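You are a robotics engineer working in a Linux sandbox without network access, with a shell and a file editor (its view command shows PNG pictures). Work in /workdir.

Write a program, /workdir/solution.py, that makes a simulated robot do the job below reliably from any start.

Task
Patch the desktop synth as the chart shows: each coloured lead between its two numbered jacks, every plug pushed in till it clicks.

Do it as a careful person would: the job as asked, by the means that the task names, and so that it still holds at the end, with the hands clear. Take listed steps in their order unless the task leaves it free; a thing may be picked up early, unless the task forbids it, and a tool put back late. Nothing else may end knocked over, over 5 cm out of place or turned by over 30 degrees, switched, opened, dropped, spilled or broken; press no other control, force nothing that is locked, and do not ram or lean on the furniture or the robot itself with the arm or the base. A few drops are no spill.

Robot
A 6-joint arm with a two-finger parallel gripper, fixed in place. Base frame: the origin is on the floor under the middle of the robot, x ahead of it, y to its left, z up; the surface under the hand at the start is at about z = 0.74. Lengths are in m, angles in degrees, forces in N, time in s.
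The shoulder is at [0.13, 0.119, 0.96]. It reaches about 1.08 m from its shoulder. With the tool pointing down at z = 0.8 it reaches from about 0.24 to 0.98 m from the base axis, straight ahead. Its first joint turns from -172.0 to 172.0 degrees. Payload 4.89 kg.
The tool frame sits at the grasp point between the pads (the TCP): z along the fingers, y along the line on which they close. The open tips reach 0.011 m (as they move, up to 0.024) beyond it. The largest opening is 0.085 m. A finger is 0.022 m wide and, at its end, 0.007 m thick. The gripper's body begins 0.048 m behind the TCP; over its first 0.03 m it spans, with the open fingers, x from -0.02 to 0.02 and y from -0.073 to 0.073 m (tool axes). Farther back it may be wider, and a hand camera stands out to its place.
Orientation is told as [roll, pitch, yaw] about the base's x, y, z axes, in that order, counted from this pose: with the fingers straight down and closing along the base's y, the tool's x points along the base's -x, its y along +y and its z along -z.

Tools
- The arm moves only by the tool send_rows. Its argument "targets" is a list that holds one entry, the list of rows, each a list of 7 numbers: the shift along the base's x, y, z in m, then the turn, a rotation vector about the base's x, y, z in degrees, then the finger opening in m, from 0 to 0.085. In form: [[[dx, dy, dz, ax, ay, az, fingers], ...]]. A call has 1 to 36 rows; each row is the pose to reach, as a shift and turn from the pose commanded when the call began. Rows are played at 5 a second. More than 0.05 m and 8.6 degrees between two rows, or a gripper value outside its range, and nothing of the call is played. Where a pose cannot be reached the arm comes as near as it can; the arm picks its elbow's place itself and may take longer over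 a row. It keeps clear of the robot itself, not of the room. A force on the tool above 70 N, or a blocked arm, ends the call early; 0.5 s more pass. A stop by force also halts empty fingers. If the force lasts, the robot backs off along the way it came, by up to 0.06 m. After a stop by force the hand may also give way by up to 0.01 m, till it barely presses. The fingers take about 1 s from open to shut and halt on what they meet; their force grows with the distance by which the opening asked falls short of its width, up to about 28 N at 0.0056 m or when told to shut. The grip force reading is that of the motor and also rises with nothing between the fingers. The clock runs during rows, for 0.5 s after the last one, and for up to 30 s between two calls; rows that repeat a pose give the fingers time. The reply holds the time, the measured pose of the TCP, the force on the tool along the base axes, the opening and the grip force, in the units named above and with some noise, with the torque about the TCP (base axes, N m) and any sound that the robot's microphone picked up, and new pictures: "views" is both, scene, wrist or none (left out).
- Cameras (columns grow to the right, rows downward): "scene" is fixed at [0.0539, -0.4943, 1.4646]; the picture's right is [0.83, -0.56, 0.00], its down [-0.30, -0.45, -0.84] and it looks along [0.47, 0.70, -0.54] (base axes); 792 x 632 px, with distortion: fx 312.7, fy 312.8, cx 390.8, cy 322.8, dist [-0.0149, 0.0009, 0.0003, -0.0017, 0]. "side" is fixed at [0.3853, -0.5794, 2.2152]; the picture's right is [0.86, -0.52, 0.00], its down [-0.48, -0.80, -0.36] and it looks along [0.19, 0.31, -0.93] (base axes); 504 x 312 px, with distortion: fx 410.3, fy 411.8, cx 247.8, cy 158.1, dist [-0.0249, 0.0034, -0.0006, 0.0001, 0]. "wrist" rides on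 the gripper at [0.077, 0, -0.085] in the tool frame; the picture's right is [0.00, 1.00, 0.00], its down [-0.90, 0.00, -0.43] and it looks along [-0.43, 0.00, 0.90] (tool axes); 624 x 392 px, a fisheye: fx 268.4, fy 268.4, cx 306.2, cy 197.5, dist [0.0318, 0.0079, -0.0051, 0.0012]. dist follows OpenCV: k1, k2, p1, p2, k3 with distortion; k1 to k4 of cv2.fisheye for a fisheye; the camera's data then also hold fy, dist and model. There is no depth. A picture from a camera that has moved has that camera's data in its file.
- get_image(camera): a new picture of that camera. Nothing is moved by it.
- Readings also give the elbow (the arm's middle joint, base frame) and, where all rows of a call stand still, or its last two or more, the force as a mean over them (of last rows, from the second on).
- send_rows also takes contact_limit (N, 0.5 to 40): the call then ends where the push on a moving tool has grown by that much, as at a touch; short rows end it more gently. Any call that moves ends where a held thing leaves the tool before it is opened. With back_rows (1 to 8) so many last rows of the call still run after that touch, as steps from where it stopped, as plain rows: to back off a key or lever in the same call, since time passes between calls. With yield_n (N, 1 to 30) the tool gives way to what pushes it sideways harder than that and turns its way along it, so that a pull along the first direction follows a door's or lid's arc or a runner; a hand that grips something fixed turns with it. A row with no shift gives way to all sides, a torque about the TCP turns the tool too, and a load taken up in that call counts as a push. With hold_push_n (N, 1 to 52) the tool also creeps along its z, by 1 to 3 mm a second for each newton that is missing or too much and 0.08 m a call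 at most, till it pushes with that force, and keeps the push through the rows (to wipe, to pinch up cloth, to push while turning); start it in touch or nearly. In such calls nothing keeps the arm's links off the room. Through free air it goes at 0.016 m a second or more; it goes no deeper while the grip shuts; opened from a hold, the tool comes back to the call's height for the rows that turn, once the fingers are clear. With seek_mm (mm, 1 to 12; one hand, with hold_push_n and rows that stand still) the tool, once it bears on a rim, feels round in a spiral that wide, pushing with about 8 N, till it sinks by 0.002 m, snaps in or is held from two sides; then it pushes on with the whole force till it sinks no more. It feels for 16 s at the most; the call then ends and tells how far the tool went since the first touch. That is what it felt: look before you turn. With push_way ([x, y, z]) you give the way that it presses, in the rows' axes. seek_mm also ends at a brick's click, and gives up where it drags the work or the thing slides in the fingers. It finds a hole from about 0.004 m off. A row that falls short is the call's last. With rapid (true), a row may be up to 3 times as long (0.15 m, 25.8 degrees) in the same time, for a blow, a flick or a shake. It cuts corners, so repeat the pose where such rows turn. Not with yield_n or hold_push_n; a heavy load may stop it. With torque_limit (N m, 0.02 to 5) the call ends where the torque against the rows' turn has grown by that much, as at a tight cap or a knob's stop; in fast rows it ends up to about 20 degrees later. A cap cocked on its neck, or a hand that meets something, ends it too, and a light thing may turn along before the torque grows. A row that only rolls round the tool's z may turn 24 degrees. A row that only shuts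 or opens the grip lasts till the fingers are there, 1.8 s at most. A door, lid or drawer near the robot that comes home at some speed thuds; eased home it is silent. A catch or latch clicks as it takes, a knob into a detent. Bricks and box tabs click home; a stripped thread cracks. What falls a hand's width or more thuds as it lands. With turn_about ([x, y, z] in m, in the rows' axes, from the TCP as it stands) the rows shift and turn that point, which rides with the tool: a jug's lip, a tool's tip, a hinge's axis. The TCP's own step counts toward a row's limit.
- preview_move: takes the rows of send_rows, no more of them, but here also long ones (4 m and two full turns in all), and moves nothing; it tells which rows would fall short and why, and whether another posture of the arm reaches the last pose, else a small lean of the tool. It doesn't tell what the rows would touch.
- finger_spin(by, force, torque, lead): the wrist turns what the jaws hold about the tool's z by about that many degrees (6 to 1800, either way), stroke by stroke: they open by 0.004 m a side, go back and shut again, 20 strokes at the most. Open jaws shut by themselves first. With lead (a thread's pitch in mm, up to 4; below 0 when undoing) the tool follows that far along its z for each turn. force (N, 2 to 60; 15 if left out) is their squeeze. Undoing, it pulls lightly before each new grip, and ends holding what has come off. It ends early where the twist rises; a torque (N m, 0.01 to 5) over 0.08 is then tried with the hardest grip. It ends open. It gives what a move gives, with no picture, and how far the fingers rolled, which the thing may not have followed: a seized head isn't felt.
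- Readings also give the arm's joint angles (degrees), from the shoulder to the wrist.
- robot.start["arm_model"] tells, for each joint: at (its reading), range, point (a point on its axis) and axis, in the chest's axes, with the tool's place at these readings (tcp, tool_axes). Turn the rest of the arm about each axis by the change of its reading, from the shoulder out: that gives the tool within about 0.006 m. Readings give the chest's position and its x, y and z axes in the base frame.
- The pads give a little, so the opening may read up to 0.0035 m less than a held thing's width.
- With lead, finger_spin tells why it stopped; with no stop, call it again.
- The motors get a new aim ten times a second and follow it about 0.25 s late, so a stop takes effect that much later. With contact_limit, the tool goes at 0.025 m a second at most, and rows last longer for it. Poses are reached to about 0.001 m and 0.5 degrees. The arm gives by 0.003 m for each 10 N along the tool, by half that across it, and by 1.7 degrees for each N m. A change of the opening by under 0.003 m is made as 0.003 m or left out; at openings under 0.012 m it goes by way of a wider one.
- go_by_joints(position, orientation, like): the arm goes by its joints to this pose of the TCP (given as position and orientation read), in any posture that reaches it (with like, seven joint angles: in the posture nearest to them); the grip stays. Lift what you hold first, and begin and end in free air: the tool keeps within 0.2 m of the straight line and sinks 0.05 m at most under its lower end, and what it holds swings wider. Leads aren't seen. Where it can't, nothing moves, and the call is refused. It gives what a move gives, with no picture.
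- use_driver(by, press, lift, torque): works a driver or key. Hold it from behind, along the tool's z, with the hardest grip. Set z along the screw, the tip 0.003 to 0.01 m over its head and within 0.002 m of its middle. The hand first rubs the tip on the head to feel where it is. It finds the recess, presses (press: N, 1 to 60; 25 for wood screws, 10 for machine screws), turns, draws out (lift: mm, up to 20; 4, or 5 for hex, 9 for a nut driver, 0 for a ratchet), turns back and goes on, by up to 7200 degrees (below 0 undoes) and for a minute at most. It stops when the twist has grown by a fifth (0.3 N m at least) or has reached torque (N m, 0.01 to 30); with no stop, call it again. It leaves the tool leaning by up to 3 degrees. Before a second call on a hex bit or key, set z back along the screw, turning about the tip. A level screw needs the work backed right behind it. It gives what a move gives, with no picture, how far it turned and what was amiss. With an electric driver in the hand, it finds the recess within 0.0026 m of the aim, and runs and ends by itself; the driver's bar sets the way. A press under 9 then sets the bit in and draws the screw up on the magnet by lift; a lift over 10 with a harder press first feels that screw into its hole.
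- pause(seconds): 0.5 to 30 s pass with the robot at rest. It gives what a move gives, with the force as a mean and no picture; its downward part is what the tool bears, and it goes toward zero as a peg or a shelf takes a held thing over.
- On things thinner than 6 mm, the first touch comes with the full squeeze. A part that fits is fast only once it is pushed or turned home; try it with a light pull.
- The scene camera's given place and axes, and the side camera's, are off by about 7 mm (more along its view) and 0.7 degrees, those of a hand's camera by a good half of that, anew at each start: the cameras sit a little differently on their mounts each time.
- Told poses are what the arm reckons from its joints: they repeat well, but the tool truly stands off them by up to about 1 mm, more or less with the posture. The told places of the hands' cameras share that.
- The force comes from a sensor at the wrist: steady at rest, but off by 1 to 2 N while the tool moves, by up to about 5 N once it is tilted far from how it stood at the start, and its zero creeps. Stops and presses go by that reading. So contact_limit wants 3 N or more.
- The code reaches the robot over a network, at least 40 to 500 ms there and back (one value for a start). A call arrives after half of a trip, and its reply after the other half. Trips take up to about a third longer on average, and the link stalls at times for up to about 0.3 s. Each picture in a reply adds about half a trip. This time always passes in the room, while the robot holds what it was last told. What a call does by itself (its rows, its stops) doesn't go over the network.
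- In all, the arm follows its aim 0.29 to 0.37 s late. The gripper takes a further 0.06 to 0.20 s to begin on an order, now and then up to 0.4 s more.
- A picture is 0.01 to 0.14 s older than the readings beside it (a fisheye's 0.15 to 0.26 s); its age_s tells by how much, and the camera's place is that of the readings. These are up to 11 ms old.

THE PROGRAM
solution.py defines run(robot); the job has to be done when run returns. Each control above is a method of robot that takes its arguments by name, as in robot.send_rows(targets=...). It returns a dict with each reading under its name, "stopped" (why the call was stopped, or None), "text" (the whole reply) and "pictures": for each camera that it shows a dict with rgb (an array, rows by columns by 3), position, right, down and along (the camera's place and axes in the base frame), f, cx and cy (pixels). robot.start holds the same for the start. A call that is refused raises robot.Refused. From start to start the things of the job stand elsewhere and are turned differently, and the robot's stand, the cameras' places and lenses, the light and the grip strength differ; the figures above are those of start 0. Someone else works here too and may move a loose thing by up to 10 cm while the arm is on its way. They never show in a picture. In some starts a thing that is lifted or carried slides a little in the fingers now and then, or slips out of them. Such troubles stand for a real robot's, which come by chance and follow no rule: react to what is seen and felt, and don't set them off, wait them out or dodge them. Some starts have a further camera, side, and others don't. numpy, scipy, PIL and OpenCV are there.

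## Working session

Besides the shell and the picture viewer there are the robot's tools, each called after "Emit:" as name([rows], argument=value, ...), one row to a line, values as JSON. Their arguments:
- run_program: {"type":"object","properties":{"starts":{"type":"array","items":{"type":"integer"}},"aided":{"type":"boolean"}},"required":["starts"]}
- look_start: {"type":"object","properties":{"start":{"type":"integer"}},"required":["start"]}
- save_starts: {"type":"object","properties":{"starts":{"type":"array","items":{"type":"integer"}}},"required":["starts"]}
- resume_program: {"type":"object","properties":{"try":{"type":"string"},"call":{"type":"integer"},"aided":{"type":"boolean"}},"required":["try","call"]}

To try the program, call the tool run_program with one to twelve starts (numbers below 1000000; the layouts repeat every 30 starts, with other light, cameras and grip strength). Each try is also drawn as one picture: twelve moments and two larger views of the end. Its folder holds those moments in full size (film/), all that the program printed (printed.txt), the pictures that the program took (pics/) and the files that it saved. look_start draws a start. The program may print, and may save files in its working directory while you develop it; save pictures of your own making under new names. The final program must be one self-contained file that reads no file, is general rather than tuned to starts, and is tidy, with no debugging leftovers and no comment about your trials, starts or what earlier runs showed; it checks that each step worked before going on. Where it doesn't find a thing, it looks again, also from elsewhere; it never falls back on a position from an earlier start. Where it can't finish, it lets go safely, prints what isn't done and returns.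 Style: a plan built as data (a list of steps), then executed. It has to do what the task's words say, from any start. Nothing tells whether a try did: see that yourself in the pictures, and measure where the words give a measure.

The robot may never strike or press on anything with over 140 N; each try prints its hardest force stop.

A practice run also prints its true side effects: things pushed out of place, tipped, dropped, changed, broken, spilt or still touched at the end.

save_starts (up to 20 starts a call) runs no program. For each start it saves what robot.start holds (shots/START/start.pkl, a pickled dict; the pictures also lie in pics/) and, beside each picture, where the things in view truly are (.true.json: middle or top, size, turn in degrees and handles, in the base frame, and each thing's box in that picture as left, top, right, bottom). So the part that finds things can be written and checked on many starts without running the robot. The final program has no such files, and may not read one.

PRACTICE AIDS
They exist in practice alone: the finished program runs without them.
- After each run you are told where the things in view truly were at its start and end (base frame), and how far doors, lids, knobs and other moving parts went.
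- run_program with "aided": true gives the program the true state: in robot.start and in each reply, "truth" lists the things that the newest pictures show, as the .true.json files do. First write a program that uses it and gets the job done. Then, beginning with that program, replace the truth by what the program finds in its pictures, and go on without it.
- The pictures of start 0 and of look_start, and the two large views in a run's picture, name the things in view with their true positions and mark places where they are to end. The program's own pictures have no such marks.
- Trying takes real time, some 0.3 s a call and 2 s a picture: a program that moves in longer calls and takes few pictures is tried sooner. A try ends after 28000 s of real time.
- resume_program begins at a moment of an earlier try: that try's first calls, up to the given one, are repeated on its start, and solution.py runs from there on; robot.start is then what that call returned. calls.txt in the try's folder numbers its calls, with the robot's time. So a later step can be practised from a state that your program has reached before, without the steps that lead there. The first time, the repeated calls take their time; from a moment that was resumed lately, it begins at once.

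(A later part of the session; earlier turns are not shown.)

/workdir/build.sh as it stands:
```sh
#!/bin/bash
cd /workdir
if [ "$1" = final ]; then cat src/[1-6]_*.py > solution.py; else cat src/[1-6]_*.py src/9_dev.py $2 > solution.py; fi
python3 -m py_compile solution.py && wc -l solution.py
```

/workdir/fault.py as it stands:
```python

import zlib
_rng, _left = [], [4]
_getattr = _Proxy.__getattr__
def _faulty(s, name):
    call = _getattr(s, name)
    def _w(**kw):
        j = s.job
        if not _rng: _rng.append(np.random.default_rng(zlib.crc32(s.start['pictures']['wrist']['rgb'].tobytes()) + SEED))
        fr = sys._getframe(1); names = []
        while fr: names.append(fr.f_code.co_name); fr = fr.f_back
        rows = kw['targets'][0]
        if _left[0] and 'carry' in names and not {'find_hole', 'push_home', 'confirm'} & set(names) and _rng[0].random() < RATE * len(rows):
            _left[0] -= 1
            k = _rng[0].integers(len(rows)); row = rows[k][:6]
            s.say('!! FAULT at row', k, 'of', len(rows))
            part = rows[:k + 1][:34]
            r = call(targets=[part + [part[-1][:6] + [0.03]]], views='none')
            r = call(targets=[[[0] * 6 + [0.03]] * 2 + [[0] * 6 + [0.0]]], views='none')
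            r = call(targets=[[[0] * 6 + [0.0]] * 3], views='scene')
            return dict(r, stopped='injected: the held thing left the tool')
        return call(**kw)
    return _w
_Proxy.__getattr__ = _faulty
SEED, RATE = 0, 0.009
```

Emit:
run_program(starts=[72,80,49,31,47,50], aided=true)

```text
start 72: the program ran to its end; ended at 567 s after 261 calls; force stops 0; side effects: none; picture: runs/021_start72/film.png
truly, at the start (base frame, m): red synth lead middle [0.578, 0.143, 0.758]; red synth plug middle [0.681, 0.163, 0.762], turned -90.0 degrees; red synth plug middle [0.681, 0.123, 0.762], turned -90.0 degrees; yellow synth lead middle [0.578, 0.063, 0.758]; yellow synth plug middle [0.681, 0.083, 0.762], turned -90.0 degrees; yellow synth plug middle [0.68, 0.043, 0.762], turned -90.0 degrees; blue synth lead middle [0.577, -0.016, 0.758]; blue synth plug middle [0.68, 0.003, 0.762], turned -90.0 degrees; blue synth plug middle [0.68, -0.037, 0.762], turned -90.0 degrees; green synth lead middle [0.574, -0.589, 0.758]; green synth plug middle [0.678, -0.569, 0.762], turned -90.0 degrees; green synth plug middle [0.677, -0.609, 0.762], turned -90.0 degrees; white synth lead middle [0.573, -0.671, 0.758]; white synth plug middle [0.677, -0.651, 0.762], turned -90.0 degrees; white synth plug middle [0.677, -0.691, 0.762], turned -90.0 degrees; desktop synth middle [0.46, -0.304, 0.821], turned -90.0 degrees
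truly, at the end (base frame, m): red synth lead middle [0.333, -0.153, 0.78]; red synth plug middle [0.42, -0.168, 0.8], turned -90.0 degrees; red synth plug middle [0.42, -0.1, 0.8], turned -90.0 degrees; yellow synth lead middle [0.324, -0.237, 0.771]; yellow synth plug middle [0.42, -0.202, 0.8], turned -90.0 degrees; yellow synth plug middle [0.42, -0.27, 0.8], turned -90.0 degrees; blue synth lead middle [0.323, -0.286, 0.775]; blue synth plug middle [0.42, -0.236, 0.8], turned -90.0 degrees; blue synth plug middle [0.419, -0.338, 0.8], turned -90.0 degrees; green synth lead middle [0.322, -0.407, 0.772]; green synth plug middle [0.419, -0.372, 0.8], turned -90.0 degrees; green synth plug middle [0.419, -0.44, 0.8], turned -90.0 degrees; white synth lead middle [0.322, -0.455, 0.775]; white synth plug middle [0.419, -0.406, 0.8], turned -90.0 degrees; white synth plug middle [0.418, -0.508, 0.8], turned -90.0 degrees; desktop synth middle [0.46, -0.304, 0.821], turned -90.0 degrees
truly, parts that move: heated propagator lamp switch turns from 0 (shut) to 48 (open) degrees: -0 at the start, -0 to -0 on the way, -0 at the end

start 80: the program ran to its end; ended at 581 s after 238 calls; force stops 0; side effects: none; picture: runs/021_start80/film.png
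truly, at the start (base frame, m): red synth lead middle [0.609, 0.156, 0.758]; red synth plug middle [0.713, 0.173, 0.762], turned -92.0 degrees; red synth plug middle [0.711, 0.133, 0.762], turned -92.0 degrees; yellow synth lead middle [0.606, 0.077, 0.758]; yellow synth plug middle [0.71, 0.093, 0.762], turned -92.0 degrees; yellow synth plug middle [0.708, 0.053, 0.762], turned -92.0 degrees; blue synth lead middle [0.603, -0.003, 0.758]; blue synth plug middle [0.707, 0.013, 0.762], turned -92.0 degrees; blue synth plug middle [0.705, -0.027, 0.762], turned -92.0 degrees; green synth lead middle [0.581, -0.575, 0.758]; green synth plug middle [0.685, -0.559, 0.762], turned -92.0 degrees; green synth plug middle [0.684, -0.599, 0.762], turned -92.0 degrees; white synth lead middle [0.578, -0.657, 0.758]; white synth plug middle [0.682, -0.641, 0.762], turned -92.0 degrees; white synth plug middle [0.681, -0.681, 0.762], turned -92.0 degrees; desktop synth middle [0.476, -0.287, 0.821], turned -92.0 degrees
truly, at the end (base frame, m): red synth lead middle [0.356, -0.132, 0.78]; red synth plug middle [0.441, -0.15, 0.8], turned -92.0 degrees; red synth plug middle [0.444, -0.082, 0.8], turned -92.0 degrees; yellow synth lead middle [0.343, -0.213, 0.771]; yellow synth plug middle [0.44, -0.183, 0.8], turned -92.0 degrees; yellow synth plug middle [0.437, -0.251, 0.8], turned -92.0 degrees; blue synth lead middle [0.34, -0.263, 0.774]; blue synth plug middle [0.439, -0.218, 0.8], turned -92.0 degrees; blue synth plug middle [0.434, -0.319, 0.8], turned -92.0 degrees; green synth lead middle [0.336, -0.382, 0.772]; green synth plug middle [0.433, -0.353, 0.8], turned -92.0 degrees; green synth plug middle [0.431, -0.421, 0.8], turned -92.0 degrees; white synth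 lead middle [0.334, -0.432, 0.774]; white synth plug middle [0.432, -0.387, 0.8], turned -92.0 degrees; white synth plug middle [0.427, -0.489, 0.8], turned -92.0 degrees; desktop synth middle [0.477, -0.287, 0.821], turned -92.0 degrees
truly, parts that move: kitchen scale tare button slides from 0 (shut) to 2 (open) mm: -0 at the start, -0 to -0 on the way, -0 at the end

start 49: the program ran to its end; ended at 582 s after 280 calls; force stops 0; side effects: none; picture: runs/021_start49/film.png
truly, at the start (base frame, m): red synth lead middle [0.59, 0.244, 0.758]; red synth plug middle [0.693, 0.265, 0.762], turned -90.0 degrees; red synth plug middle [0.693, 0.225, 0.762], turned -90.0 degrees; yellow synth lead middle [0.59, 0.164, 0.758]; yellow synth plug middle [0.693, 0.185, 0.762], turned -90.0 degrees; yellow synth plug middle [0.694, 0.145, 0.762], turned -90.0 degrees; blue synth lead middle [0.59, 0.085, 0.758]; blue synth plug middle [0.694, 0.105, 0.762], turned -90.0 degrees; blue synth plug middle [0.694, 0.065, 0.762], turned -90.0 degrees; green synth lead middle [0.592, -0.488, 0.758]; green synth plug middle [0.695, -0.467, 0.762], turned -90.0 degrees; green synth plug middle [0.695, -0.507, 0.762], turned -90.0 degrees; white synth lead middle [0.592, -0.57, 0.758]; white synth plug middle [0.696, -0.549, 0.762], turned -90.0 degrees; white synth plug middle [0.696, -0.589, 0.762], turned -90.0 degrees; desktop synth middle [0.476, -0.204, 0.821], turned -90.0 degrees
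truly, at the end (base frame, m): red synth lead middle [0.348, -0.044, 0.775]; red synth plug middle [0.434, 0.0, 0.8], turned -90.0 degrees; red synth plug middle [0.435, -0.068, 0.8], turned -90.0 degrees; yellow synth lead middle [0.339, -0.137, 0.771]; yellow synth plug middle [0.435, -0.102, 0.8], turned -90.0 degrees; yellow synth plug middle [0.435, -0.17, 0.8], turned -90.0 degrees; blue synth lead middle [0.338, -0.187, 0.775]; blue synth plug middle [0.435, -0.136, 0.8], turned -90.0 degrees; blue synth plug middle [0.435, -0.238, 0.8], turned -90.0 degrees; green synth lead middle [0.339, -0.306, 0.772]; green synth plug middle [0.435, -0.272, 0.8], turned -90.0 degrees; green synth plug middle [0.435, -0.34, 0.8], turned -90.0 degrees; white synth lead middle [0.339, -0.356, 0.774]; white synth plug middle [0.435, -0.306, 0.8], turned -90.0 degrees; white synth plug middle [0.436, -0.408, 0.8], turned -90.0 degrees; desktop synth middle [0.476, -0.204, 0.821], turned -90.0 degrees
truly, parts that move: heated propagator lamp switch turns from 0 (shut) to 48 (open) degrees: -0 at the start, -0 to -0 on the way, -0 at the end

start 31: the program ran to its end; ended at 744 s after 290 calls; force stops 0; side effects: none; picture: runs/021_start31/film.png
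truly, at the start (base frame, m): red synth lead middle [0.58, 0.187, 0.758]; red synth plug middle [0.683, 0.209, 0.762], turned -89.0 degrees; red synth plug middle [0.684, 0.169, 0.762], turned -89.0 degrees; yellow synth lead middle [0.582, 0.107, 0.758]; yellow synth plug middle [0.684, 0.129, 0.762], turned -89.0 degrees; yellow synth plug middle [0.685, 0.089, 0.762], turned -89.0 degrees; blue synth lead middle [0.583, 0.028, 0.758]; blue synth plug middle [0.686, 0.049, 0.762], turned -89.0 degrees; blue synth plug middle [0.686, 0.009, 0.762], turned -89.0 degrees; green synth lead middle [0.592, -0.545, 0.758]; green synth plug middle [0.695, -0.523, 0.762], turned -89.0 degrees; green synth plug middle [0.696, -0.563, 0.762], turned -89.0 degrees; white synth lead middle [0.593, -0.627, 0.758]; white synth plug middle [0.697, -0.605, 0.762], turned -89.0 degrees; white synth plug middle [0.697, -0.645, 0.762], turned -89.0 degrees; cress seedling middle [0.25, -0.82, 0.913], turned 80.0 degrees
truly, at the end (base frame, m): red synth lead middle [0.341, -0.113, 0.78]; red synth plug middle [0.429, -0.127, 0.8], turned -89.0 degrees; red synth plug middle [0.428, -0.059, 0.8], turned -89.0 degrees; yellow synth lead middle [0.333, -0.194, 0.773]; yellow synth plug middle [0.43, -0.161, 0.8], turned -89.0 degrees; yellow synth plug middle [0.431, -0.229, 0.8], turned -89.0 degrees; blue synth lead middle [0.335, -0.246, 0.774]; blue synth plug middle [0.43, -0.195, 0.8], turned -89.0 degrees; blue synth plug middle [0.432, -0.297, 0.8], turned -89.0 degrees; green synth lead middle [0.336, -0.365, 0.772]; green synth plug middle [0.433, -0.331, 0.8], turned -89.0 degrees; green synth plug middle [0.433, -0.399, 0.8], turned -89.0 degrees; white synth lead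 middle [0.338, -0.416, 0.774]; white synth plug middle [0.433, -0.365, 0.8], turned -89.0 degrees; white synth plug middle [0.435, -0.467, 0.8], turned -89.0 degrees; desktop synth middle [0.472, -0.263, 0.821], turned -89.0 degrees
truly, parts that move: kitchen scale tare button slides from 0 (shut) to 2 (open) mm: -0 at the start, -0 to -0 on the way, -0 at the end

start 47: the program ran to its end; ended at 552 s after 238 calls; force stops 0; side effects: none; picture: runs/021_start47/film.png
truly, at the start (base frame, m): red synth lead middle [0.699, 0.257, 0.758]; red synth plug middle [0.802, 0.278, 0.762], turned -90.0 degrees; red synth plug middle [0.802, 0.237, 0.762], turned -90.0 degrees; yellow synth lead middle [0.699, 0.177, 0.758]; yellow synth plug middle [0.802, 0.198, 0.762], turned -90.0 degrees; yellow synth plug middle [0.802, 0.158, 0.762], turned -90.0 degrees; blue synth lead middle [0.699, 0.098, 0.758]; blue synth plug middle [0.802, 0.118, 0.762], turned -90.0 degrees; blue synth plug middle [0.802, 0.078, 0.762], turned -90.0 degrees; green synth lead middle [0.7, -0.475, 0.758]; green synth plug middle [0.804, -0.454, 0.762], turned -90.0 degrees; green synth plug middle [0.804, -0.495, 0.762], turned -90.0 degrees; white synth lead middle [0.7, -0.557, 0.758]; white synth plug middle [0.804, -0.536, 0.762], turned -90.0 degrees; white synth plug middle [0.804, -0.577, 0.762], turned -90.0 degrees; desktop synth middle [0.584, -0.191, 0.821], turned -90.0 degrees
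truly, at the end (base frame, m): red synth lead middle [0.446, -0.022, 0.773]; red synth plug middle [0.543, 0.013, 0.8], turned -90.0 degrees; red synth plug middle [0.543, -0.055, 0.8], turned -90.0 degrees; yellow synth lead middle [0.448, -0.122, 0.771]; yellow synth plug middle [0.543, -0.089, 0.8], turned -90.0 degrees; yellow synth plug middle [0.543, -0.157, 0.8], turned -90.0 degrees; blue synth lead middle [0.447, -0.173, 0.774]; blue synth plug middle [0.543, -0.123, 0.8], turned -90.0 degrees; blue synth plug middle [0.543, -0.225, 0.8], turned -90.0 degrees; green synth lead middle [0.447, -0.292, 0.772]; green synth plug middle [0.544, -0.259, 0.8], turned -90.0 degrees; green synth plug middle [0.544, -0.327, 0.8], turned -90.0 degrees; white synth lead middle [0.447, -0.343, 0.774]; white synth plug middle [0.544, -0.293, 0.8], turned -90.0 degrees; white synth plug middle [0.544, -0.395, 0.8], turned -90.0 degrees; desktop synth middle [0.584, -0.191, 0.821], turned -90.0 degrees
truly, parts that move: toaster browning dial turns from 0 (shut) to 250 (open) degrees: 100 at the start, 100 to 100 on the way, 100 at the end; heated propagator lamp switch turns from 0 (shut) to 48 (open) degrees: -0 at the start, -0 to -0 on the way, -0 at the end; heated propagator warmth selector turns from 0 (shut) to 150 (open) degrees: 0 at the start, 0 to 0 on the way, 0 at the end

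start 50: the program ran to its end; ended at 585 s after 238 calls; force stops 0; side effects: none; picture: runs/021_start50/film.png
truly, at the start (base frame, m): red synth lead middle [0.609, 0.156, 0.758]; red synth plug middle [0.713, 0.173, 0.762], turned -92.0 degrees; red synth plug middle [0.711, 0.133, 0.762], turned -92.0 degrees; yellow synth lead middle [0.606, 0.077, 0.758]; yellow synth plug middle [0.71, 0.093, 0.762], turned -92.0 degrees; yellow synth plug middle [0.708, 0.053, 0.762], turned -92.0 degrees; blue synth lead middle [0.603, -0.003, 0.758]; blue synth plug middle [0.707, 0.013, 0.762], turned -92.0 degrees; blue synth plug middle [0.705, -0.027, 0.762], turned -92.0 degrees; green synth lead middle [0.581, -0.575, 0.758]; green synth plug middle [0.685, -0.559, 0.762], turned -92.0 degrees; green synth plug middle [0.684, -0.599, 0.762], turned -92.0 degrees; white synth lead middle [0.578, -0.657, 0.758]; white synth plug middle [0.682, -0.641, 0.762], turned -92.0 degrees; white synth plug middle [0.681, -0.681, 0.762], turned -92.0 degrees; desktop synth middle [0.476, -0.287, 0.821], turned -92.0 degrees
truly, at the end (base frame, m): red synth lead middle [0.357, -0.134, 0.779]; red synth plug middle [0.441, -0.15, 0.8], turned -92.0 degrees; red synth plug middle [0.443, -0.082, 0.8], turned -92.0 degrees; yellow synth lead middle [0.343, -0.214, 0.771]; yellow synth plug middle [0.44, -0.183, 0.8], turned -92.0 degrees; yellow synth plug middle [0.437, -0.251, 0.8], turned -92.0 degrees; blue synth lead middle [0.34, -0.264, 0.774]; blue synth plug middle [0.438, -0.217, 0.8], turned -92.0 degrees; blue synth plug middle [0.435, -0.319, 0.8], turned -92.0 degrees; green synth lead middle [0.336, -0.382, 0.772]; green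 synth plug middle [0.433, -0.353, 0.8], turned -92.0 degrees; green synth plug middle [0.431, -0.421, 0.8], turned -92.0 degrees; white synth lead middle [0.334, -0.433, 0.774]; white synth plug middle [0.432, -0.387, 0.8], turned -92.0 degrees; white synth plug middle [0.428, -0.489, 0.8], turned -92.0 degrees; desktop synth middle [0.477, -0.287, 0.821], turned -92.0 degrees
truly, parts that move: kitchen scale tare button slides from 0 (shut) to 2 (open) mm: -0 at the start, -0 to -0 on the way, -0 at the end; heated propagator lamp switch turns from 0 (shut) to 48 (open) degrees: -0 at the start, -0 to -0 on the way, -0 at the end
```

```bash
cd /workdir && python3 summ.py 021; cat runs/021_start*/printed.txt | head -40
```

```text
021_start31 ['END 10 t 743.4 cpu 20'] searches 11 finds 9 min take 0.91
    hole v -0.3 0.3 h -3.5 1.5 above -0.1 0.2  gap -1.4 13.3 match 0.9
    [insert red 3] stop insert.find_hole.probe@46; [insert red 3] stop insert.find_hole.probe@48; [insert red 3] stop insert.find_hole.probe@50; [insert red 3] seek@52; [insert yellow 4] stop insert.find_hole.probe@76; [insert yellow 4] stop insert.find_hole.probe@78; [insert yellow 4] stop insert.push_home@82; [confirm yellow 4] regrip@90; [confirm yellow 4] stop confirm.push_home@92; [confirm yellow 4] regrip@100; [insert blue 5] stop insert.find_hole.probe@142; [insert blue 5] stop insert.find_hole.probe@144; [insert blue 5] stop insert.push_home@148; [confirm blue 5] regrip@156; [confirm blue 5] stop confirm.push_home@158; [confirm blue 5] regrip@166
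021_start47 ['END 10 t 552.4 cpu 19'] searches 11 finds 9 min take 0.91
    hole v -0.9 0.5 h -0.7 0.7 above -0.1 0.6  gap -0.8 0.8 match 0.91
021_start49 ['END 10 t 581.8 cpu 20'] searches 11 finds 9 min take 0.89
    hole v -0.7 0.2 h -0.8 0.3 above -0.1 0.4  gap -1.5 12.1 match 0.89
    [insert red 3] stop insert.find_hole.probe@27; [insert red 3] stop insert.push_home@31; [confirm red 3] regrip@39; [insert red 1] stop insert.find_hole.probe@56; [insert red 1] stop insert.push_home@60; [confirm red 1] regrip@68; [confirm red 1] stop confirm.push_home@70; [confirm red 1] regrip@78; [insert yellow 4] stop insert.find_hole.probe@101; [insert yellow 4] stop insert.push_home@105; [confirm yellow 4] regrip@113
021_start50 ['END 10 t 584.8 cpu 19'] searches 11 finds 9 min take 0.88
    hole v -0.7 0.2 h -0.4 0.5 above -0.2 0.3  gap -1.6 0.2 match 0.93
    [insert red 1] stop insert.find_hole.probe@27
021_start72 ['END 10 t 567.3 cpu 20'] searches 11 finds 9 min take 0.83
    hole v -0.4 0.3 h -4.6 0.1 above -0.2 0.5  gap -2.1 10.9 match 0.87
    [insert yellow 4] stop insert.push_home@74; [confirm yellow 4] regrip@82; [insert green 9] stop insert.find_hole.probe@168; [insert green 9] stop insert.find_hole.probe@170; [insert green 9] stop insert.push_home@174; [confirm green 9] regrip@182
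021_start80 ['END 10 t 581.1 cpu 19'] searches 11 finds 9 min take 0.88
    hole v -0.6 0.3 h -0.4 0.3 above -0.1 0.2  gap -1.0 1.1 match 0.92
```

```bash
cd /workdir && cat lg; ./lg 021_start31 40 60 190; echo; ./lg 021_start31 72 108 190
```

```text
#!/bin/bash
# lg run from to (call numbers)
awk -v a=$2 -v b=$3 '/^[0-9]+ t=/{n=$1} n>=a && n<=b' runs/$1/log.txt | sed 's/STOP.*by as much a*/STOP/; s/ t=[0-9.]*//; s/ T \[[^]]*\]//; s/  */ /g; s/\[ /[/g' | cut -c1-${4:-230}
40 pick.touch_down cont [-144.5 -22. -54. ] -103.0 9.8 0.0 F [0.6 -0. 0.6] w 0.0283 STOP red off [-0.6 0.2 0.5] yaw -0 rise 0 
41 pick.touch_down [-144.6 -22. -53.8] -102.9 10.3 -0.1 F [0.3 -0. -0.1] w 0.0283 red off [-0.7 0.3 0.4] yaw -0 rise 0 
42 pick.grip [-144.5 -21.7 -53.2] -103.0 10.2 0.0 F [1.2 -0.2 1.3] w 0.0127 red off [-0.3 0.3 0.8] yaw -0 rise 0 
43 pick [-144.6 -21.1 -28.4] -102.9 10.2 -0.1 F [0.2 -1. -1.1] w 0.0127 red off [-0.5 -0.7 -0. ] yaw -0 rise 0 
===== insert red 3
44 insert [-77. 136.1 40. ] -0.0 10.1 0.2 F [1.3 -1.2 0.8] w 0.0133 red off [-0.2 0.6 0.6] yaw -1 rise 0 
45 insert [-60.7 136.9 -0.5] -0.1 10.2 0.1 F [0.6 -1. 0.2] w 0.0127 red off [-0.4 -0.1 0.7] yaw 1 rise -2 
46 insert.find_hole.probe cont [-49.4 136.1 0.3] -0.1 10.2 0.1 F [0.3 -0.6 -0.4] w 0.0127 STOP red off [-0.7 -0.5 0.9] yaw 1 rise -2 
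47 insert.find_hole.probe [-57.1 135.9 -4. ] -0.1 9.6 -0.2 F [0.8 -0.4 -0.2] w 0.0127 red off [-0. -0.3 0.5] yaw 1 rise -3 
48 insert.find_hole.probe cont [-50.7 136. -4. ] 0.1 9.6 0.0 F [0.2 -1.1 0.2] w 0.0127 STOP red off [-0.4 -0.4 0.5] yaw 1 rise -3 
49 insert.find_hole.probe [-56.4 136.3 0.2] 0.1 10.2 0.2 F [0.8 0.1 -0.6] w 0.0127 red off [-0.7 -0.6 0. ] yaw 1 rise -2 
50 insert.find_hole.probe cont [-49.3 135.9 0.6] 0.2 10.3 0.2 F [0.8 -1. 0.1] w 0.0127 STOP red off [-0.9 -0.4 0.6] yaw 1 rise -2 
51 insert.find_hole [-50.2 136.3 -0.2] -0.3 10.0 -0.3 F [1.3 -0.6 0.2] w 0.0127 red off [0. -0.7 0.5] yaw 1 rise -2 
52 insert.find_hole hold,seek,push [-38.9 136.5 1.7] -0.3 9.8 -0.3 F [-3.9 -0.6 1.7] w 0.0127 STOP in row 6: it sank and bears again, or is held from t red off [-0.3 -0.1 0.5] yaw 1 rise -2 
 hole [-0. 0.2 1.5] above 0.1
53 insert.pin_is_held cont [-38.9 136.5 1.7] -0.4 9.8 -0.1 F [-1.8 -5.8 -1. ] w 0.0127 red off [-0.3 0.2 0.5] yaw 0 rise -2 
54 insert.pin_is_held cont [-38.8 135.7 1.6] 0.3 9.9 0.3 F [-0.8 2.8 1.3] w 0.0127 red off [-0.3 -0.3 0.6] yaw 1 rise -2 
55 insert.pin_is_held [-38.8 135.9 1.6] 0.0 9.9 0.0 F [0. 1. 0.5] w 0.0127 red off [-0.3 -0.5 0.6] yaw 1 rise -2 
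56 insert.push_home cont [-21. 135.8 0.6] -0.2 9.1 -0.1 F [-10. -0.7 -1.7] w 0.0127 HEARD snap red off [-0.2 0.4 0.3] yaw 0 rise -1 
57 insert.push_home [-21. 135.8 0.3] -0.1 9.5 -0.1 F [0.8 -0.5 -3.3] w 0.0127 red off [-0.2 0.3 0.2] yaw 0 rise 0 
58 insert.push_home.withdraw.grip [-21. 135.9 0.3] -0.1 9.5 -0.0 F [0.5 -0.1 0.2] w 0.0216 red off [-0.2 0.3 0.2] yaw 0 rise 0 
59 insert.push_home.withdraw [-26.4 135.8 31.1] -0.1 10.0 -0.2 F [1. -0.5 -0.7] w 0.022 
===== confirm red 3
60 confirm.inspect [17.2 136.3 125.3] -0.2 0.2 0.0 F [0.2 -0.1 -0.4] w 0.022 PIC
 gap 3 -0.4 0.92 aside -0.1 True TRUE [([-2, 136, 1], 0, 0)]
===== pick yellow -1

72 lay_out [-75.6 -118. 239.6] 59.8 10.2 0.3 F [1. -0.2 0.3] w 0.0137 yellow off [1. 0. 2.3] yaw 0 rise 2 
73 lay_out [-75.7 102.4 60.1] 59.8 10.2 0.3 F [0.8 -0.8 0.1] w 0.0137 yellow off [1.7 0.2 1.8] yaw 0 rise 2 
===== insert yellow 4
74 insert [-77.4 101.9 40.3] 0.1 10.2 0.2 F [1.2 0.1 0. ] w 0.0137 yellow off [0.6 -0. 1.6] yaw 1 rise 2 
75 insert [-61.1 102.6 -0.4] 0.2 10.2 0.2 F [0.8 -0.4 -0.5] w 0.0137 yellow off [1.3 -0. 2.3] yaw 1 rise 2 
76 insert.find_hole.probe cont [-50.8 102.3 -1.1] 0.1 9.5 0.1 F [-0.7 -1. -2. ] w 0.0137 STOP yellow off [1. 0.1 2.3] yaw 1 rise 1 
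77 insert.find_hole.probe [-56.9 101.9 -2.5] -0.0 10.5 -0.2 F [0.9 -1.4 -0.5] w 0.0137 yellow off [1.1 -0.4 2.4] yaw 1 rise 2 
78 insert.find_hole.probe cont [-41.9 101.7 -3.5] 0.0 10.1 -0.2 F [1.9 0.2 0.3] w 0.0133 STOP yellow off [1.1 -0.5 2.4] yaw 1 rise 2 
 hole [0. -0.3 -3.4] above -0.1
79 insert.pin_is_held cont [-42.2 102. -3.5] -0.3 10.1 -0.3 F [2.8 -2.8 0.1] w 0.0133 yellow off [1.4 0.5 2.4] yaw 0 rise 2 
80 insert.pin_is_held cont [-42.5 101.3 -3.5] 0.4 10.2 0.1 F [0.2 3.7 1.3] w 0.0133 yellow off [1.7 -0.1 2.4] yaw 1 rise 2 
81 insert.pin_is_held [-42.5 101.5 -3.5] 0.1 10.1 -0.2 F [0.9 -0.1 0.2] w 0.0133 yellow off [1.7 -0.3 2.4] yaw 1 rise 2 
82 insert.push_home cont [-35.9 102. -3.2] -0.0 9.2 0.1 F [3.1 -0.8 -0.3] w 0.0133 STOP yellow off [1.1 -0.7 2.1] yaw 1 rise 2 
83 insert.push_home [-36. 102. -3.3] -0.0 9.6 0.1 F [2. -1.2 0.1] w 0.0133 yellow off [1.2 -0.7 2.2] yaw 1 rise 2 
84 insert.push_home.withdraw.grip [-36.3 102. -3.2] -0.1 10.1 -0.1 F [0. -0.5 0.4] w 0.0216 yellow off [1.5 -0.7 2.5] yaw 1 rise 1 
85 insert.push_home.withdraw [-41.4 101.8 26.3] -0.1 10.1 -0.1 F [0.8 0.1 0.1] w 0.0216 
===== confirm yellow 4
86 confirm.inspect [16.8 102.9 124.5] -0.1 0.3 0.1 F [0.6 -0.4 -0.3] w 0.0216 PIC
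 gap 4 12.9 0.91 aside -0.1 True TRUE [([-16, 102, 0], 1, 1)]
87 confirm.inspect [17. 161.3 125.4] -0.1 0.4 0.1 F [0.1 -0.4 -0.1] w 0.0216 PIC
 gap 4 13.3 0.9 aside -1.1 True TRUE [([-16, 102, 0], 1, 1)]
88 confirm.regrip [-43. 102.5 39.4] 0.0 10.0 -0.1 F [1.1 -1.6 -0.2] w 0.0216 
89 confirm.regrip cont [-36.1 101.6 -0. ] 0.0 10.0 -0.1 F [0.7 -0.4 0.8] w 0.0216 yellow off [1.3 -0.3 -0.7] yaw 1 rise 1 
90 confirm.regrip.grip [-36.1 102. -0. ] 0.1 10.0 0.0 F [1.1 0.2 0.7] w 0.0133 yellow off [1.3 -0.7 -0.7] yaw 1 rise 1 
91 confirm [-36.1 102. -0. ] 0.1 10.0 0.0 F [1.1 0.8 0.7] w 0.0133 yellow off [1.3 -0.7 -0.7] yaw 1 rise 1 
92 confirm.push_home cont [-30.6 101.9 0. ] 0.1 9.2 -0.1 F [5.7 -0.5 0. ] w 0.0133 STOP yellow off [0.8 0.6 0.2] yaw -0 rise 1 
93 confirm.push_home [-30.5 101.7 -0.1] 0.3 9.7 0.2 F [4.7 0.7 0.1] w 0.0133 yellow off [0.8 0.5 0.3] yaw 1 rise 1 
94 confirm.push_home.withdraw.grip [-30.6 101.8 0. ] 0.3 9.6 0.2 F [0.5 -0.6 0.2] w 0.022 yellow off [0.8 0.7 0.2] yaw -0 rise 1 
95 confirm.push_home.withdraw [-36.9 101.9 29.7] 0.2 10.1 0.0 F [0.7 -0.7 -0.3] w 0.022 
96 confirm.inspect [15.6 101.7 125. ] -0.4 0.6 -0.2 F [0.6 -0.6 -0. ] w 0.022 PIC
 gap 4 8.6 0.91 aside -0.4 True TRUE [([-11, 103, 1], 0, 1)]
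97 confirm.inspect [16.3 161.5 124.4] 0.1 0.6 -0.2 F [0.2 -0.3 0.2] w 0.022 PIC
 gap 4 8.2 0.91 aside -0.9 True TRUE [([-11, 103, 1], 0, 1)]
98 confirm.regrip [-38.9 102.1 40. ] 0.2 10.1 0.0 F [1.5 -1. 0.2] w 0.022 
99 confirm.regrip cont [-32. 102.4 -0.1] -0.3 10.0 0.0 F [1.2 -1. 0.3] w 0.022 yellow off [2.2 0.2 0.4] yaw 0 rise 1 
100 confirm.regrip.grip [-32.1 102.3 -0. ] -0.2 10.0 0.1 F [1. -1.1 0.5] w 0.0133 yellow off [2.3 0.3 0.3] yaw 0 rise 1 
101 confirm [-32.1 102.2 -0.1] -0.2 10.2 0.1 F [9.3 -0.2 0.5] w 0.0133 yellow off [2.3 0.4 0.4] yaw 0 rise 1 
102 confirm.push_home cont [-22. 102.2 0.2] -0.1 9.8 0.2 F [-10. -0.2 4. ] w 0.0127 HEARD snap yellow off [0.2 0.2 0.3] yaw 0 rise 0 
103 confirm.push_home [-22. 102.1 0.2] -0.1 10.0 0.1 F [0.5 -0.6 0.1] w 0.0127 yellow off [0.2 0.3 0.1] yaw 0 rise 1 
104 confirm.push_home.withdraw.grip [-22. 102.1 0.2] -0.1 10.0 0.1 F [0.9 -0.6 0.3] w 0.022 yellow off [0.2 0.3 0.1] yaw 0 rise 1 
105 confirm.push_home.withdraw [-27.2 102. 29.1] -0.1 10.0 0.1 F [1. -0.6 -0.1] w 0.022 
106 confirm.track_synth [-60.3 -0.4 139.4] -0.0 14.8 0.1 F [0.8 -1.1 0.2] w 0.022 PIC
 synth [0.4337 -0.2633 0.7995] 1.06
107 confirm.inspect [17.2 102.3 125.1] -0.1 0.2 0.1 F [0.8 0.4 -0.3] w 0.022 PIC
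 gap 4 0.3 0.92 aside -0.8 True TRUE [([-3, 102, 1], 0, 1)]
===== pick yellow
108 pick.search [-70.3 -88.7 125. ] -0.1 0.3 0.1 F [0.3 -1.1 0. ] w 0.0279 PIC
 seen ['[-109 -54 -53] -65 m0.97', '[-109 -54 -53] -65 m0.97', '[-10 133 -38] 1 m0.90', '[-154 104 -53] 63 m0.66', '[-155 102 -53] 62 m0.65'] TRUE [([-3, 102, 1], 0, 1), ([-100, -73, -53], -
```

```bash
cd /workdir && ./lg 021_start49 22 86 190
```

```text
22 lay_out [-75.1 -104.1 290.1] 59.7 9.8 -0.1 F [-0.5 -0.8 -0.3] w 0.0137 red off [0.8 0.2 0.4] yaw -1 rise 1 
23 lay_out [-75.1 -83.8 240. ] 59.7 9.9 -0.1 F [0. -1.2 0.3] w 0.0137 red off [0.6 0.1 0.5] yaw -1 rise 1 
24 lay_out [-75.3 136.2 59.5] 59.7 9.9 -0.1 F [-0.1 -1.8 -0.3] w 0.0137 red off [0.2 0.8 1. ] yaw -1 rise 1 
===== insert red 3
25 insert [-77.2 136.1 40. ] -0.1 10.0 0.0 F [-0.2 -0.6 0. ] w 0.0137 red off [0.1 -0.1 0.5] yaw 0 rise 1 
26 insert [-61. 136.3 -0.2] 0.0 10.0 0.0 F [-0. -0.7 -0.3] w 0.0137 red off [-0.1 -0.3 0.7] yaw 0 rise 1 
27 insert.find_hole.probe cont [-41.6 135.6 -0.2] -0.4 9.8 -0.1 F [-0.2 -1.3 -0.5] w 0.0137 STOP red off [0.5 -0.2 0.7] yaw -1 rise 1 
 hole [0. -0.7 -0.4] above 0.1
28 insert.pin_is_held cont [-41.9 135.7 -0. ] -0.3 9.8 -0.4 F [0.4 -6.6 -0.7] w 0.0137 red off [0.8 -0.3 0.8] yaw -1 rise 0 
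29 insert.pin_is_held cont [-42.2 134.3 -0. ] 0.5 9.8 0.0 F [-1.4 1.8 0.1] w 0.0137 red off [0.1 0.8 0.8] yaw -0 rise 0 
30 insert.pin_is_held [-42.4 134.9 0.1] -0.0 9.8 -0.2 F [-0.6 -2. -0.6] w 0.0137 red off [0.3 0.2 0.7] yaw 0 rise 0 
31 insert.push_home cont [-29.6 135.3 -0.5] 0.1 9.8 -0.2 F [8.2 -2.3 -2.7] w 0.0132 STOP red off [-0.5 0.6 1. ] yaw -1 rise 1 
32 insert.push_home [-29.7 135.4 -0.5] -0.0 9.9 -0.2 F [7.7 -2.4 -2.2] w 0.0132 red off [-0.4 0.5 1. ] yaw -1 rise 1 
33 insert.push_home.withdraw.grip [-29.6 135.4 -0.5] -0.0 9.9 -0.2 F [-0.1 -0.9 -0.7] w 0.0221 red off [-0.5 0.5 1. ] yaw -1 rise 1 
34 insert.push_home.withdraw [-37.4 136. 29.3] -0.0 9.9 -0.2 F [-0.3 -0.7 -0.7] w 0.0221 
===== confirm red 3
35 confirm.inspect [14.3 136.6 124.9] -0.1 0.1 -0.1 F [0.1 -0.7 0. ] w 0.0221 PIC
 gap 3 8.6 0.9 aside -0.5 True TRUE [([-11, 136, 1], -1, 1)]
36 confirm.inspect [16.3 196.6 124.9] -0.1 -0.0 0.2 F [0.5 -0.2 -0.2] w 0.0221 PIC
 gap 3 8.6 0.9 aside -1.2 True TRUE [([-11, 136, 1], -1, 1)]
37 confirm.regrip [-39.7 136. 40.2] -0.1 10.0 0.0 F [0.2 -1.2 -0.5] w 0.0221 
38 confirm.regrip cont [-32.1 136.3 -0.4] -0.1 10.0 0.1 F [-0.4 -0.5 -0.2] w 0.0221 red off [2. -0.4 0.9] yaw -1 rise 1 
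39 confirm.regrip.grip [-32.3 135.7 -0.2] -0.1 10.0 0.0 F [-0.5 -2.2 0.1] w 0.0132 red off [2.2 0.1 1. ] yaw -1 rise 0 
40 confirm [-32.4 135.7 -0.3] -0.1 10.1 0.0 F [6.9 -2.4 -0.3] w 0.0132 red off [2.3 0.1 1.1] yaw -1 rise 0 
41 confirm.push_home cont [-25.2 135.4 0.2] 0.0 9.3 0.0 F [-20.3 -4.4 2.3] w 0.0132 HEARD snap red off [3.1 0.1 0.6] yaw 0 rise 0 
42 confirm.push_home [-25.2 135.4 -0.1] 0.2 9.8 0.1 F [-0.6 -2. -0.4] w 0.0132 red off [3.1 0.1 0.9] yaw -0 rise 0 
43 confirm.push_home.withdraw.grip [-25.2 136.3 -0.2] 0.2 9.9 0.1 F [-0.3 -0.9 -0.6] w 0.0221 red off [3.1 -0.8 1. ] yaw -0 rise 0 
44 confirm.push_home.withdraw [-30.9 136.4 29.2] 0.2 9.9 0.1 F [0.4 -0.5 -0.6] w 0.0221 
45 confirm.inspect [17.2 135.9 125. ] 0.1 0.2 0.2 F [0.2 -0.7 -0.7] w 0.0221 PIC
 gap 3 0.5 0.89 aside -0.6 True TRUE [([-3, 136, 1], 0, 0)]
===== pick red
46 pick.search [-70.1 -53.8 124.8] 0.1 0.1 0.0 F [-0.4 -1. -0.3] w 0.0281 PIC
 seen ['[-125 -89 -53] -101 m0.95', '[-13 166 -38] 7 m0.83', '[-37 69 -53] -59 m0.64', '[-40 41 -38] 72 m0.62', '[-44 21 -53] -115 m0.61'] TRUE [([-130, -110, -53], -100, 0), ([-3, 136, 1], 
47 pick.look_closer [-125.4 -89. 27.2] -100.8 10.0 -0.1 F [0.1 -0.5 -0.6] w 0.0281 PIC
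 seen ['[-124 -91 -53] -101 m0.91', '[-58 6 -53] 29 m0.66'] TRUE [([-130, -110, -53], -100, 0), ([-3, 136, 1], 0, 0)]
 take [-124 -91 -53] -101 m0.91 [10. 0.]
48 pick.touch_down [-123.7 -91. -3.2] -101.3 9.9 -0.2 F [-0.3 0.3 0.2] w 0.0281 
49 pick.touch_down cont [-123.9 -90.6 -46.2] -101.3 10.0 -0.2 F [-0.2 -0.1 -0.5] w 0.0281 red off [1.7 -2.6 -7. ] yaw 1 rise 0 
50 pick.touch_down cont [-124. -90.8 -53.5] -101.3 9.9 -0.1 F [0.1 0.2 0.6] w 0.0281 STOP red off [1.6 -2.5 0.3] yaw 1 rise 0 
51 pick.touch_down [-123.9 -90.8 -53.4] -101.8 10.0 -0.1 F [-0.2 -0.1 0.2] w 0.0281 red off [1.6 -2.6 0.2] yaw 2 rise 0 
52 pick.grip [-124.6 -91.2 -52.6] -101.8 10.0 -0.1 F [0.2 -0.3 0.7] w 0.0132 red off [1.8 -0.1 0.4] yaw -0 rise 0 
53 pick [-124.4 -91.1 -27.6] -101.8 10.1 0.0 F [0.6 -1. -0.8] w 0.0132 red off [1.9 -0.4 0.4] yaw -0 rise 0 
===== insert red 1
54 insert [-76.9 204.9 41.2] -0.2 10.1 12.2 F [-0.1 -1.1 -0.9] w 0.0127 red off [1.8 0.3 -0.4] yaw -2 rise 3 
55 insert [-60.6 204.4 0.1] -0.3 10.1 12.1 F [0.1 -1.8 -0.3] w 0.0127 red off [1.5 0.8 -0.3] yaw -2 rise 3 
56 insert.find_hole.probe cont [-39.8 203.7 -0.1] 0.2 9.5 12.2 F [-0.2 -1.2 -0.7] w 0.0127 STOP red off [1.7 0.1 -0.5] yaw -1 rise 1 
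 hole [0. -0.1 -0.8] above 0.4
57 insert.pin_is_held cont [-39.8 204.1 -0.3] -0.4 9.9 11.8 F [1.5 -6. -1.9] w 0.0127 red off [1.6 0.1 -0.6] yaw -2 rise 2 
58 insert.pin_is_held cont [-39.8 203.5 -0.4] 0.3 10.1 12.3 F [1.9 1.4 -0.5] w 0.0127 red off [1.7 0.4 -0.4] yaw -1 rise 2 
59 insert.pin_is_held [-39.9 203.6 -0.4] 0.0 10.0 12.1 F [0.6 -1. -0.4] w 0.0127 red off [1.7 0.3 -0.5] yaw -1 rise 2 
60 insert.push_home cont [-34.1 203.6 -0. ] -0.1 9.0 12.3 F [0.4 -1.6 0. ] w 0.0127 STOP red off [1. 0.3 -0.5] yaw -1 rise 1 
61 insert.push_home [-34.1 203.6 -0.2] -0.1 9.9 12.0 F [0.1 -1.6 -0.2] w 0.0127 red off [0.9 0. -0.4] yaw 0 rise 1 
62 insert.push_home.withdraw.grip [-34.1 203.6 -0.2] -0.1 9.9 12.0 F [-0.3 -1.6 -0.1] w 0.0221 red off [0.9 0. 0.6] yaw 0 rise 1 
63 insert.push_home.withdraw [-39.4 197.9 28.8] -0.1 9.9 12.0 F [0.1 -1.8 -0.6] w 0.0221 
===== confirm red 1
64 confirm.inspect [16.9 204.6 124.8] 0.0 0.5 -0.1 F [0.1 -1. 0.1] w 0.0221 PIC
 gap 1 11.3 0.91 aside -1.3 True TRUE [([-14, 204, 1], 0, 1)]
65 confirm.inspect [17.2 264.5 124.4] 0.0 0.5 -0.1 F [0.4 -0.7 -0.4] w 0.0221 PIC
 gap 1 12.1 0.9 aside -1.9 True TRUE [([-14, 204, 1], 0, 1)]
66 confirm.regrip [-41.5 195.8 38.8] 0.2 9.9 11.7 F [0.6 -1.9 -0.5] w 0.0221 
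67 confirm.regrip cont [-34.4 203.7 0.2] 0.2 9.9 11.7 F [-0.5 -1.7 -0.1] w 0.0221 red off [1.3 -0.1 0.3] yaw -0 rise 1 
68 confirm.regrip.grip [-34.4 203.6 0.2] 0.1 9.8 12.2 F [-0.3 -2.2 0.3] w 0.0127 red off [1.3 0.4 0.2] yaw -1 rise 1 
69 confirm [-34.4 203.6 0. ] 0.2 10.1 11.8 F [-0.2 -1.6 0.4] w 0.0127 red off [1.3 0.4 0.4] yaw -1 rise 1 
70 confirm.push_home cont [-31.2 203.6 0.3] 0.2 10.0 11.9 F [6.4 -1.4 -0.6] w 0.0127 STOP red off [1. 0. 0.1] yaw -0 rise 1 
71 confirm.push_home [-31.2 203.7 0.3] -0.1 10.1 11.7 F [6.6 -2.4 -0.6] w 0.0127 red off [1.1 0.2 0.1] yaw -1 rise 1 
72 confirm.push_home.withdraw.grip [-31.2 203.7 0.3] -0.1 10.1 11.7 F [-0.7 -1.7 -0.6] w 0.0221 red off [1.1 -0.1 0.1] yaw 0 rise 1 
73 confirm.push_home.withdraw [-38.9 198.1 28.5] -0.1 10.2 12.1 F [0. -1.5 -0.4] w 0.0221 
74 confirm.inspect [15.1 204.4 124.6] 0.1 0.2 0.2 F [0.1 -1. -0.1] w 0.0221 PIC
 gap 1 9.6 0.91 aside -1.1 True TRUE [([-11, 204, 1], 0, 1)]
75 confirm.inspect [15.7 264.3 124.3] -0.5 0.1 0.1 F [0.4 -0.8 0.1] w 0.0221 PIC
 gap 1 9.2 0.9 aside -1.8 True TRUE [([-11, 204, 1], 0, 1)]
76 confirm.regrip [-40. 195.7 38.8] 0.2 9.8 12.0 F [0.5 -2.4 -0.7] w 0.0221 
77 confirm.regrip cont [-32.9 203.7 -0.3] 0.2 9.8 12.0 F [0. -1.6 -0.2] w 0.0221 red off [2.8 -0.1 0.7] yaw -0 rise 1 
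78 confirm.regrip.grip [-32.9 203.7 -0.3] -0.3 9.8 12.0 F [-0.2 -1.8 -0.1] w 0.0127 red off [2.8 -0.1 0.7] yaw 0 rise 1 
79 confirm [-32.9 203.5 -0.3] 0.1 10.4 12.1 F [6.1 -2.3 -0.2] w 0.0127 red off [2.8 0.1 0.8] yaw -0 rise 1 
80 confirm.push_home cont [-25.1 203.6 0.2] -0.1 9.3 12.0 F [-18.8 -4.4 3.1] w 0.0127 HEARD snap red off [2. -0. 0.6] yaw 0 rise 0 
81 confirm.push_home [-25.1 203.7 -0.1] 0.1 9.8 12.1 F [-1.1 -1.8 0.2] w 0.0127 red off [2. -0. 0.5] yaw -0 rise 1 
82 confirm.push_home.withdraw.grip [-25.1 203.6 -0.1] 0.1 10.3 12.2 F [-0.2 -1.5 -0.3] w 0.0221 red off [1.9 0. 0.6] yaw -0 rise 1 
83 confirm.push_home.withdraw [-30.6 198.2 28.9] 0.1 10.2 12.1 F [-0.7 -1.1 -0.2] w 0.0221 
84 confirm.track_synth [-60.2 0.6 140.1] 0.1 15.0 0.0 F [-0.2 -1.4 -0.5] w 0.0221 PIC
 synth [0.4381 -0.2036 0.7992] -0.02
85 confirm.inspect [17. 204.1 125.1] -0.1 0.2 -0.3 F [0.6 0. -0.2] w 0.0221 PIC
 gap 1 1.0 0.9 aside -1.2 True TRUE [([-4, 204, 1], 0, 1)]
===== pick yellow -1
86 pick.search [250.2 359.8 125.5] -0.1 -0.1 0.1 F [0.4 -0. 0.1] w 0.0281 PIC
 seen ['[237 390 -38] -1 m0.94', '[236 350 -38] 1 m0.94', '[120 345 -38] 178 m0.63', '[127 397 -38] 175 m0.60', '[132 398 -38] 171 m0.60'] TRUE [([255, 389, -37], 0, 0), ([256, 349, -37], 0,
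```

```bash
cd /workdir && ./build.sh dev fault.py
```

```text
1242 solution.py
```

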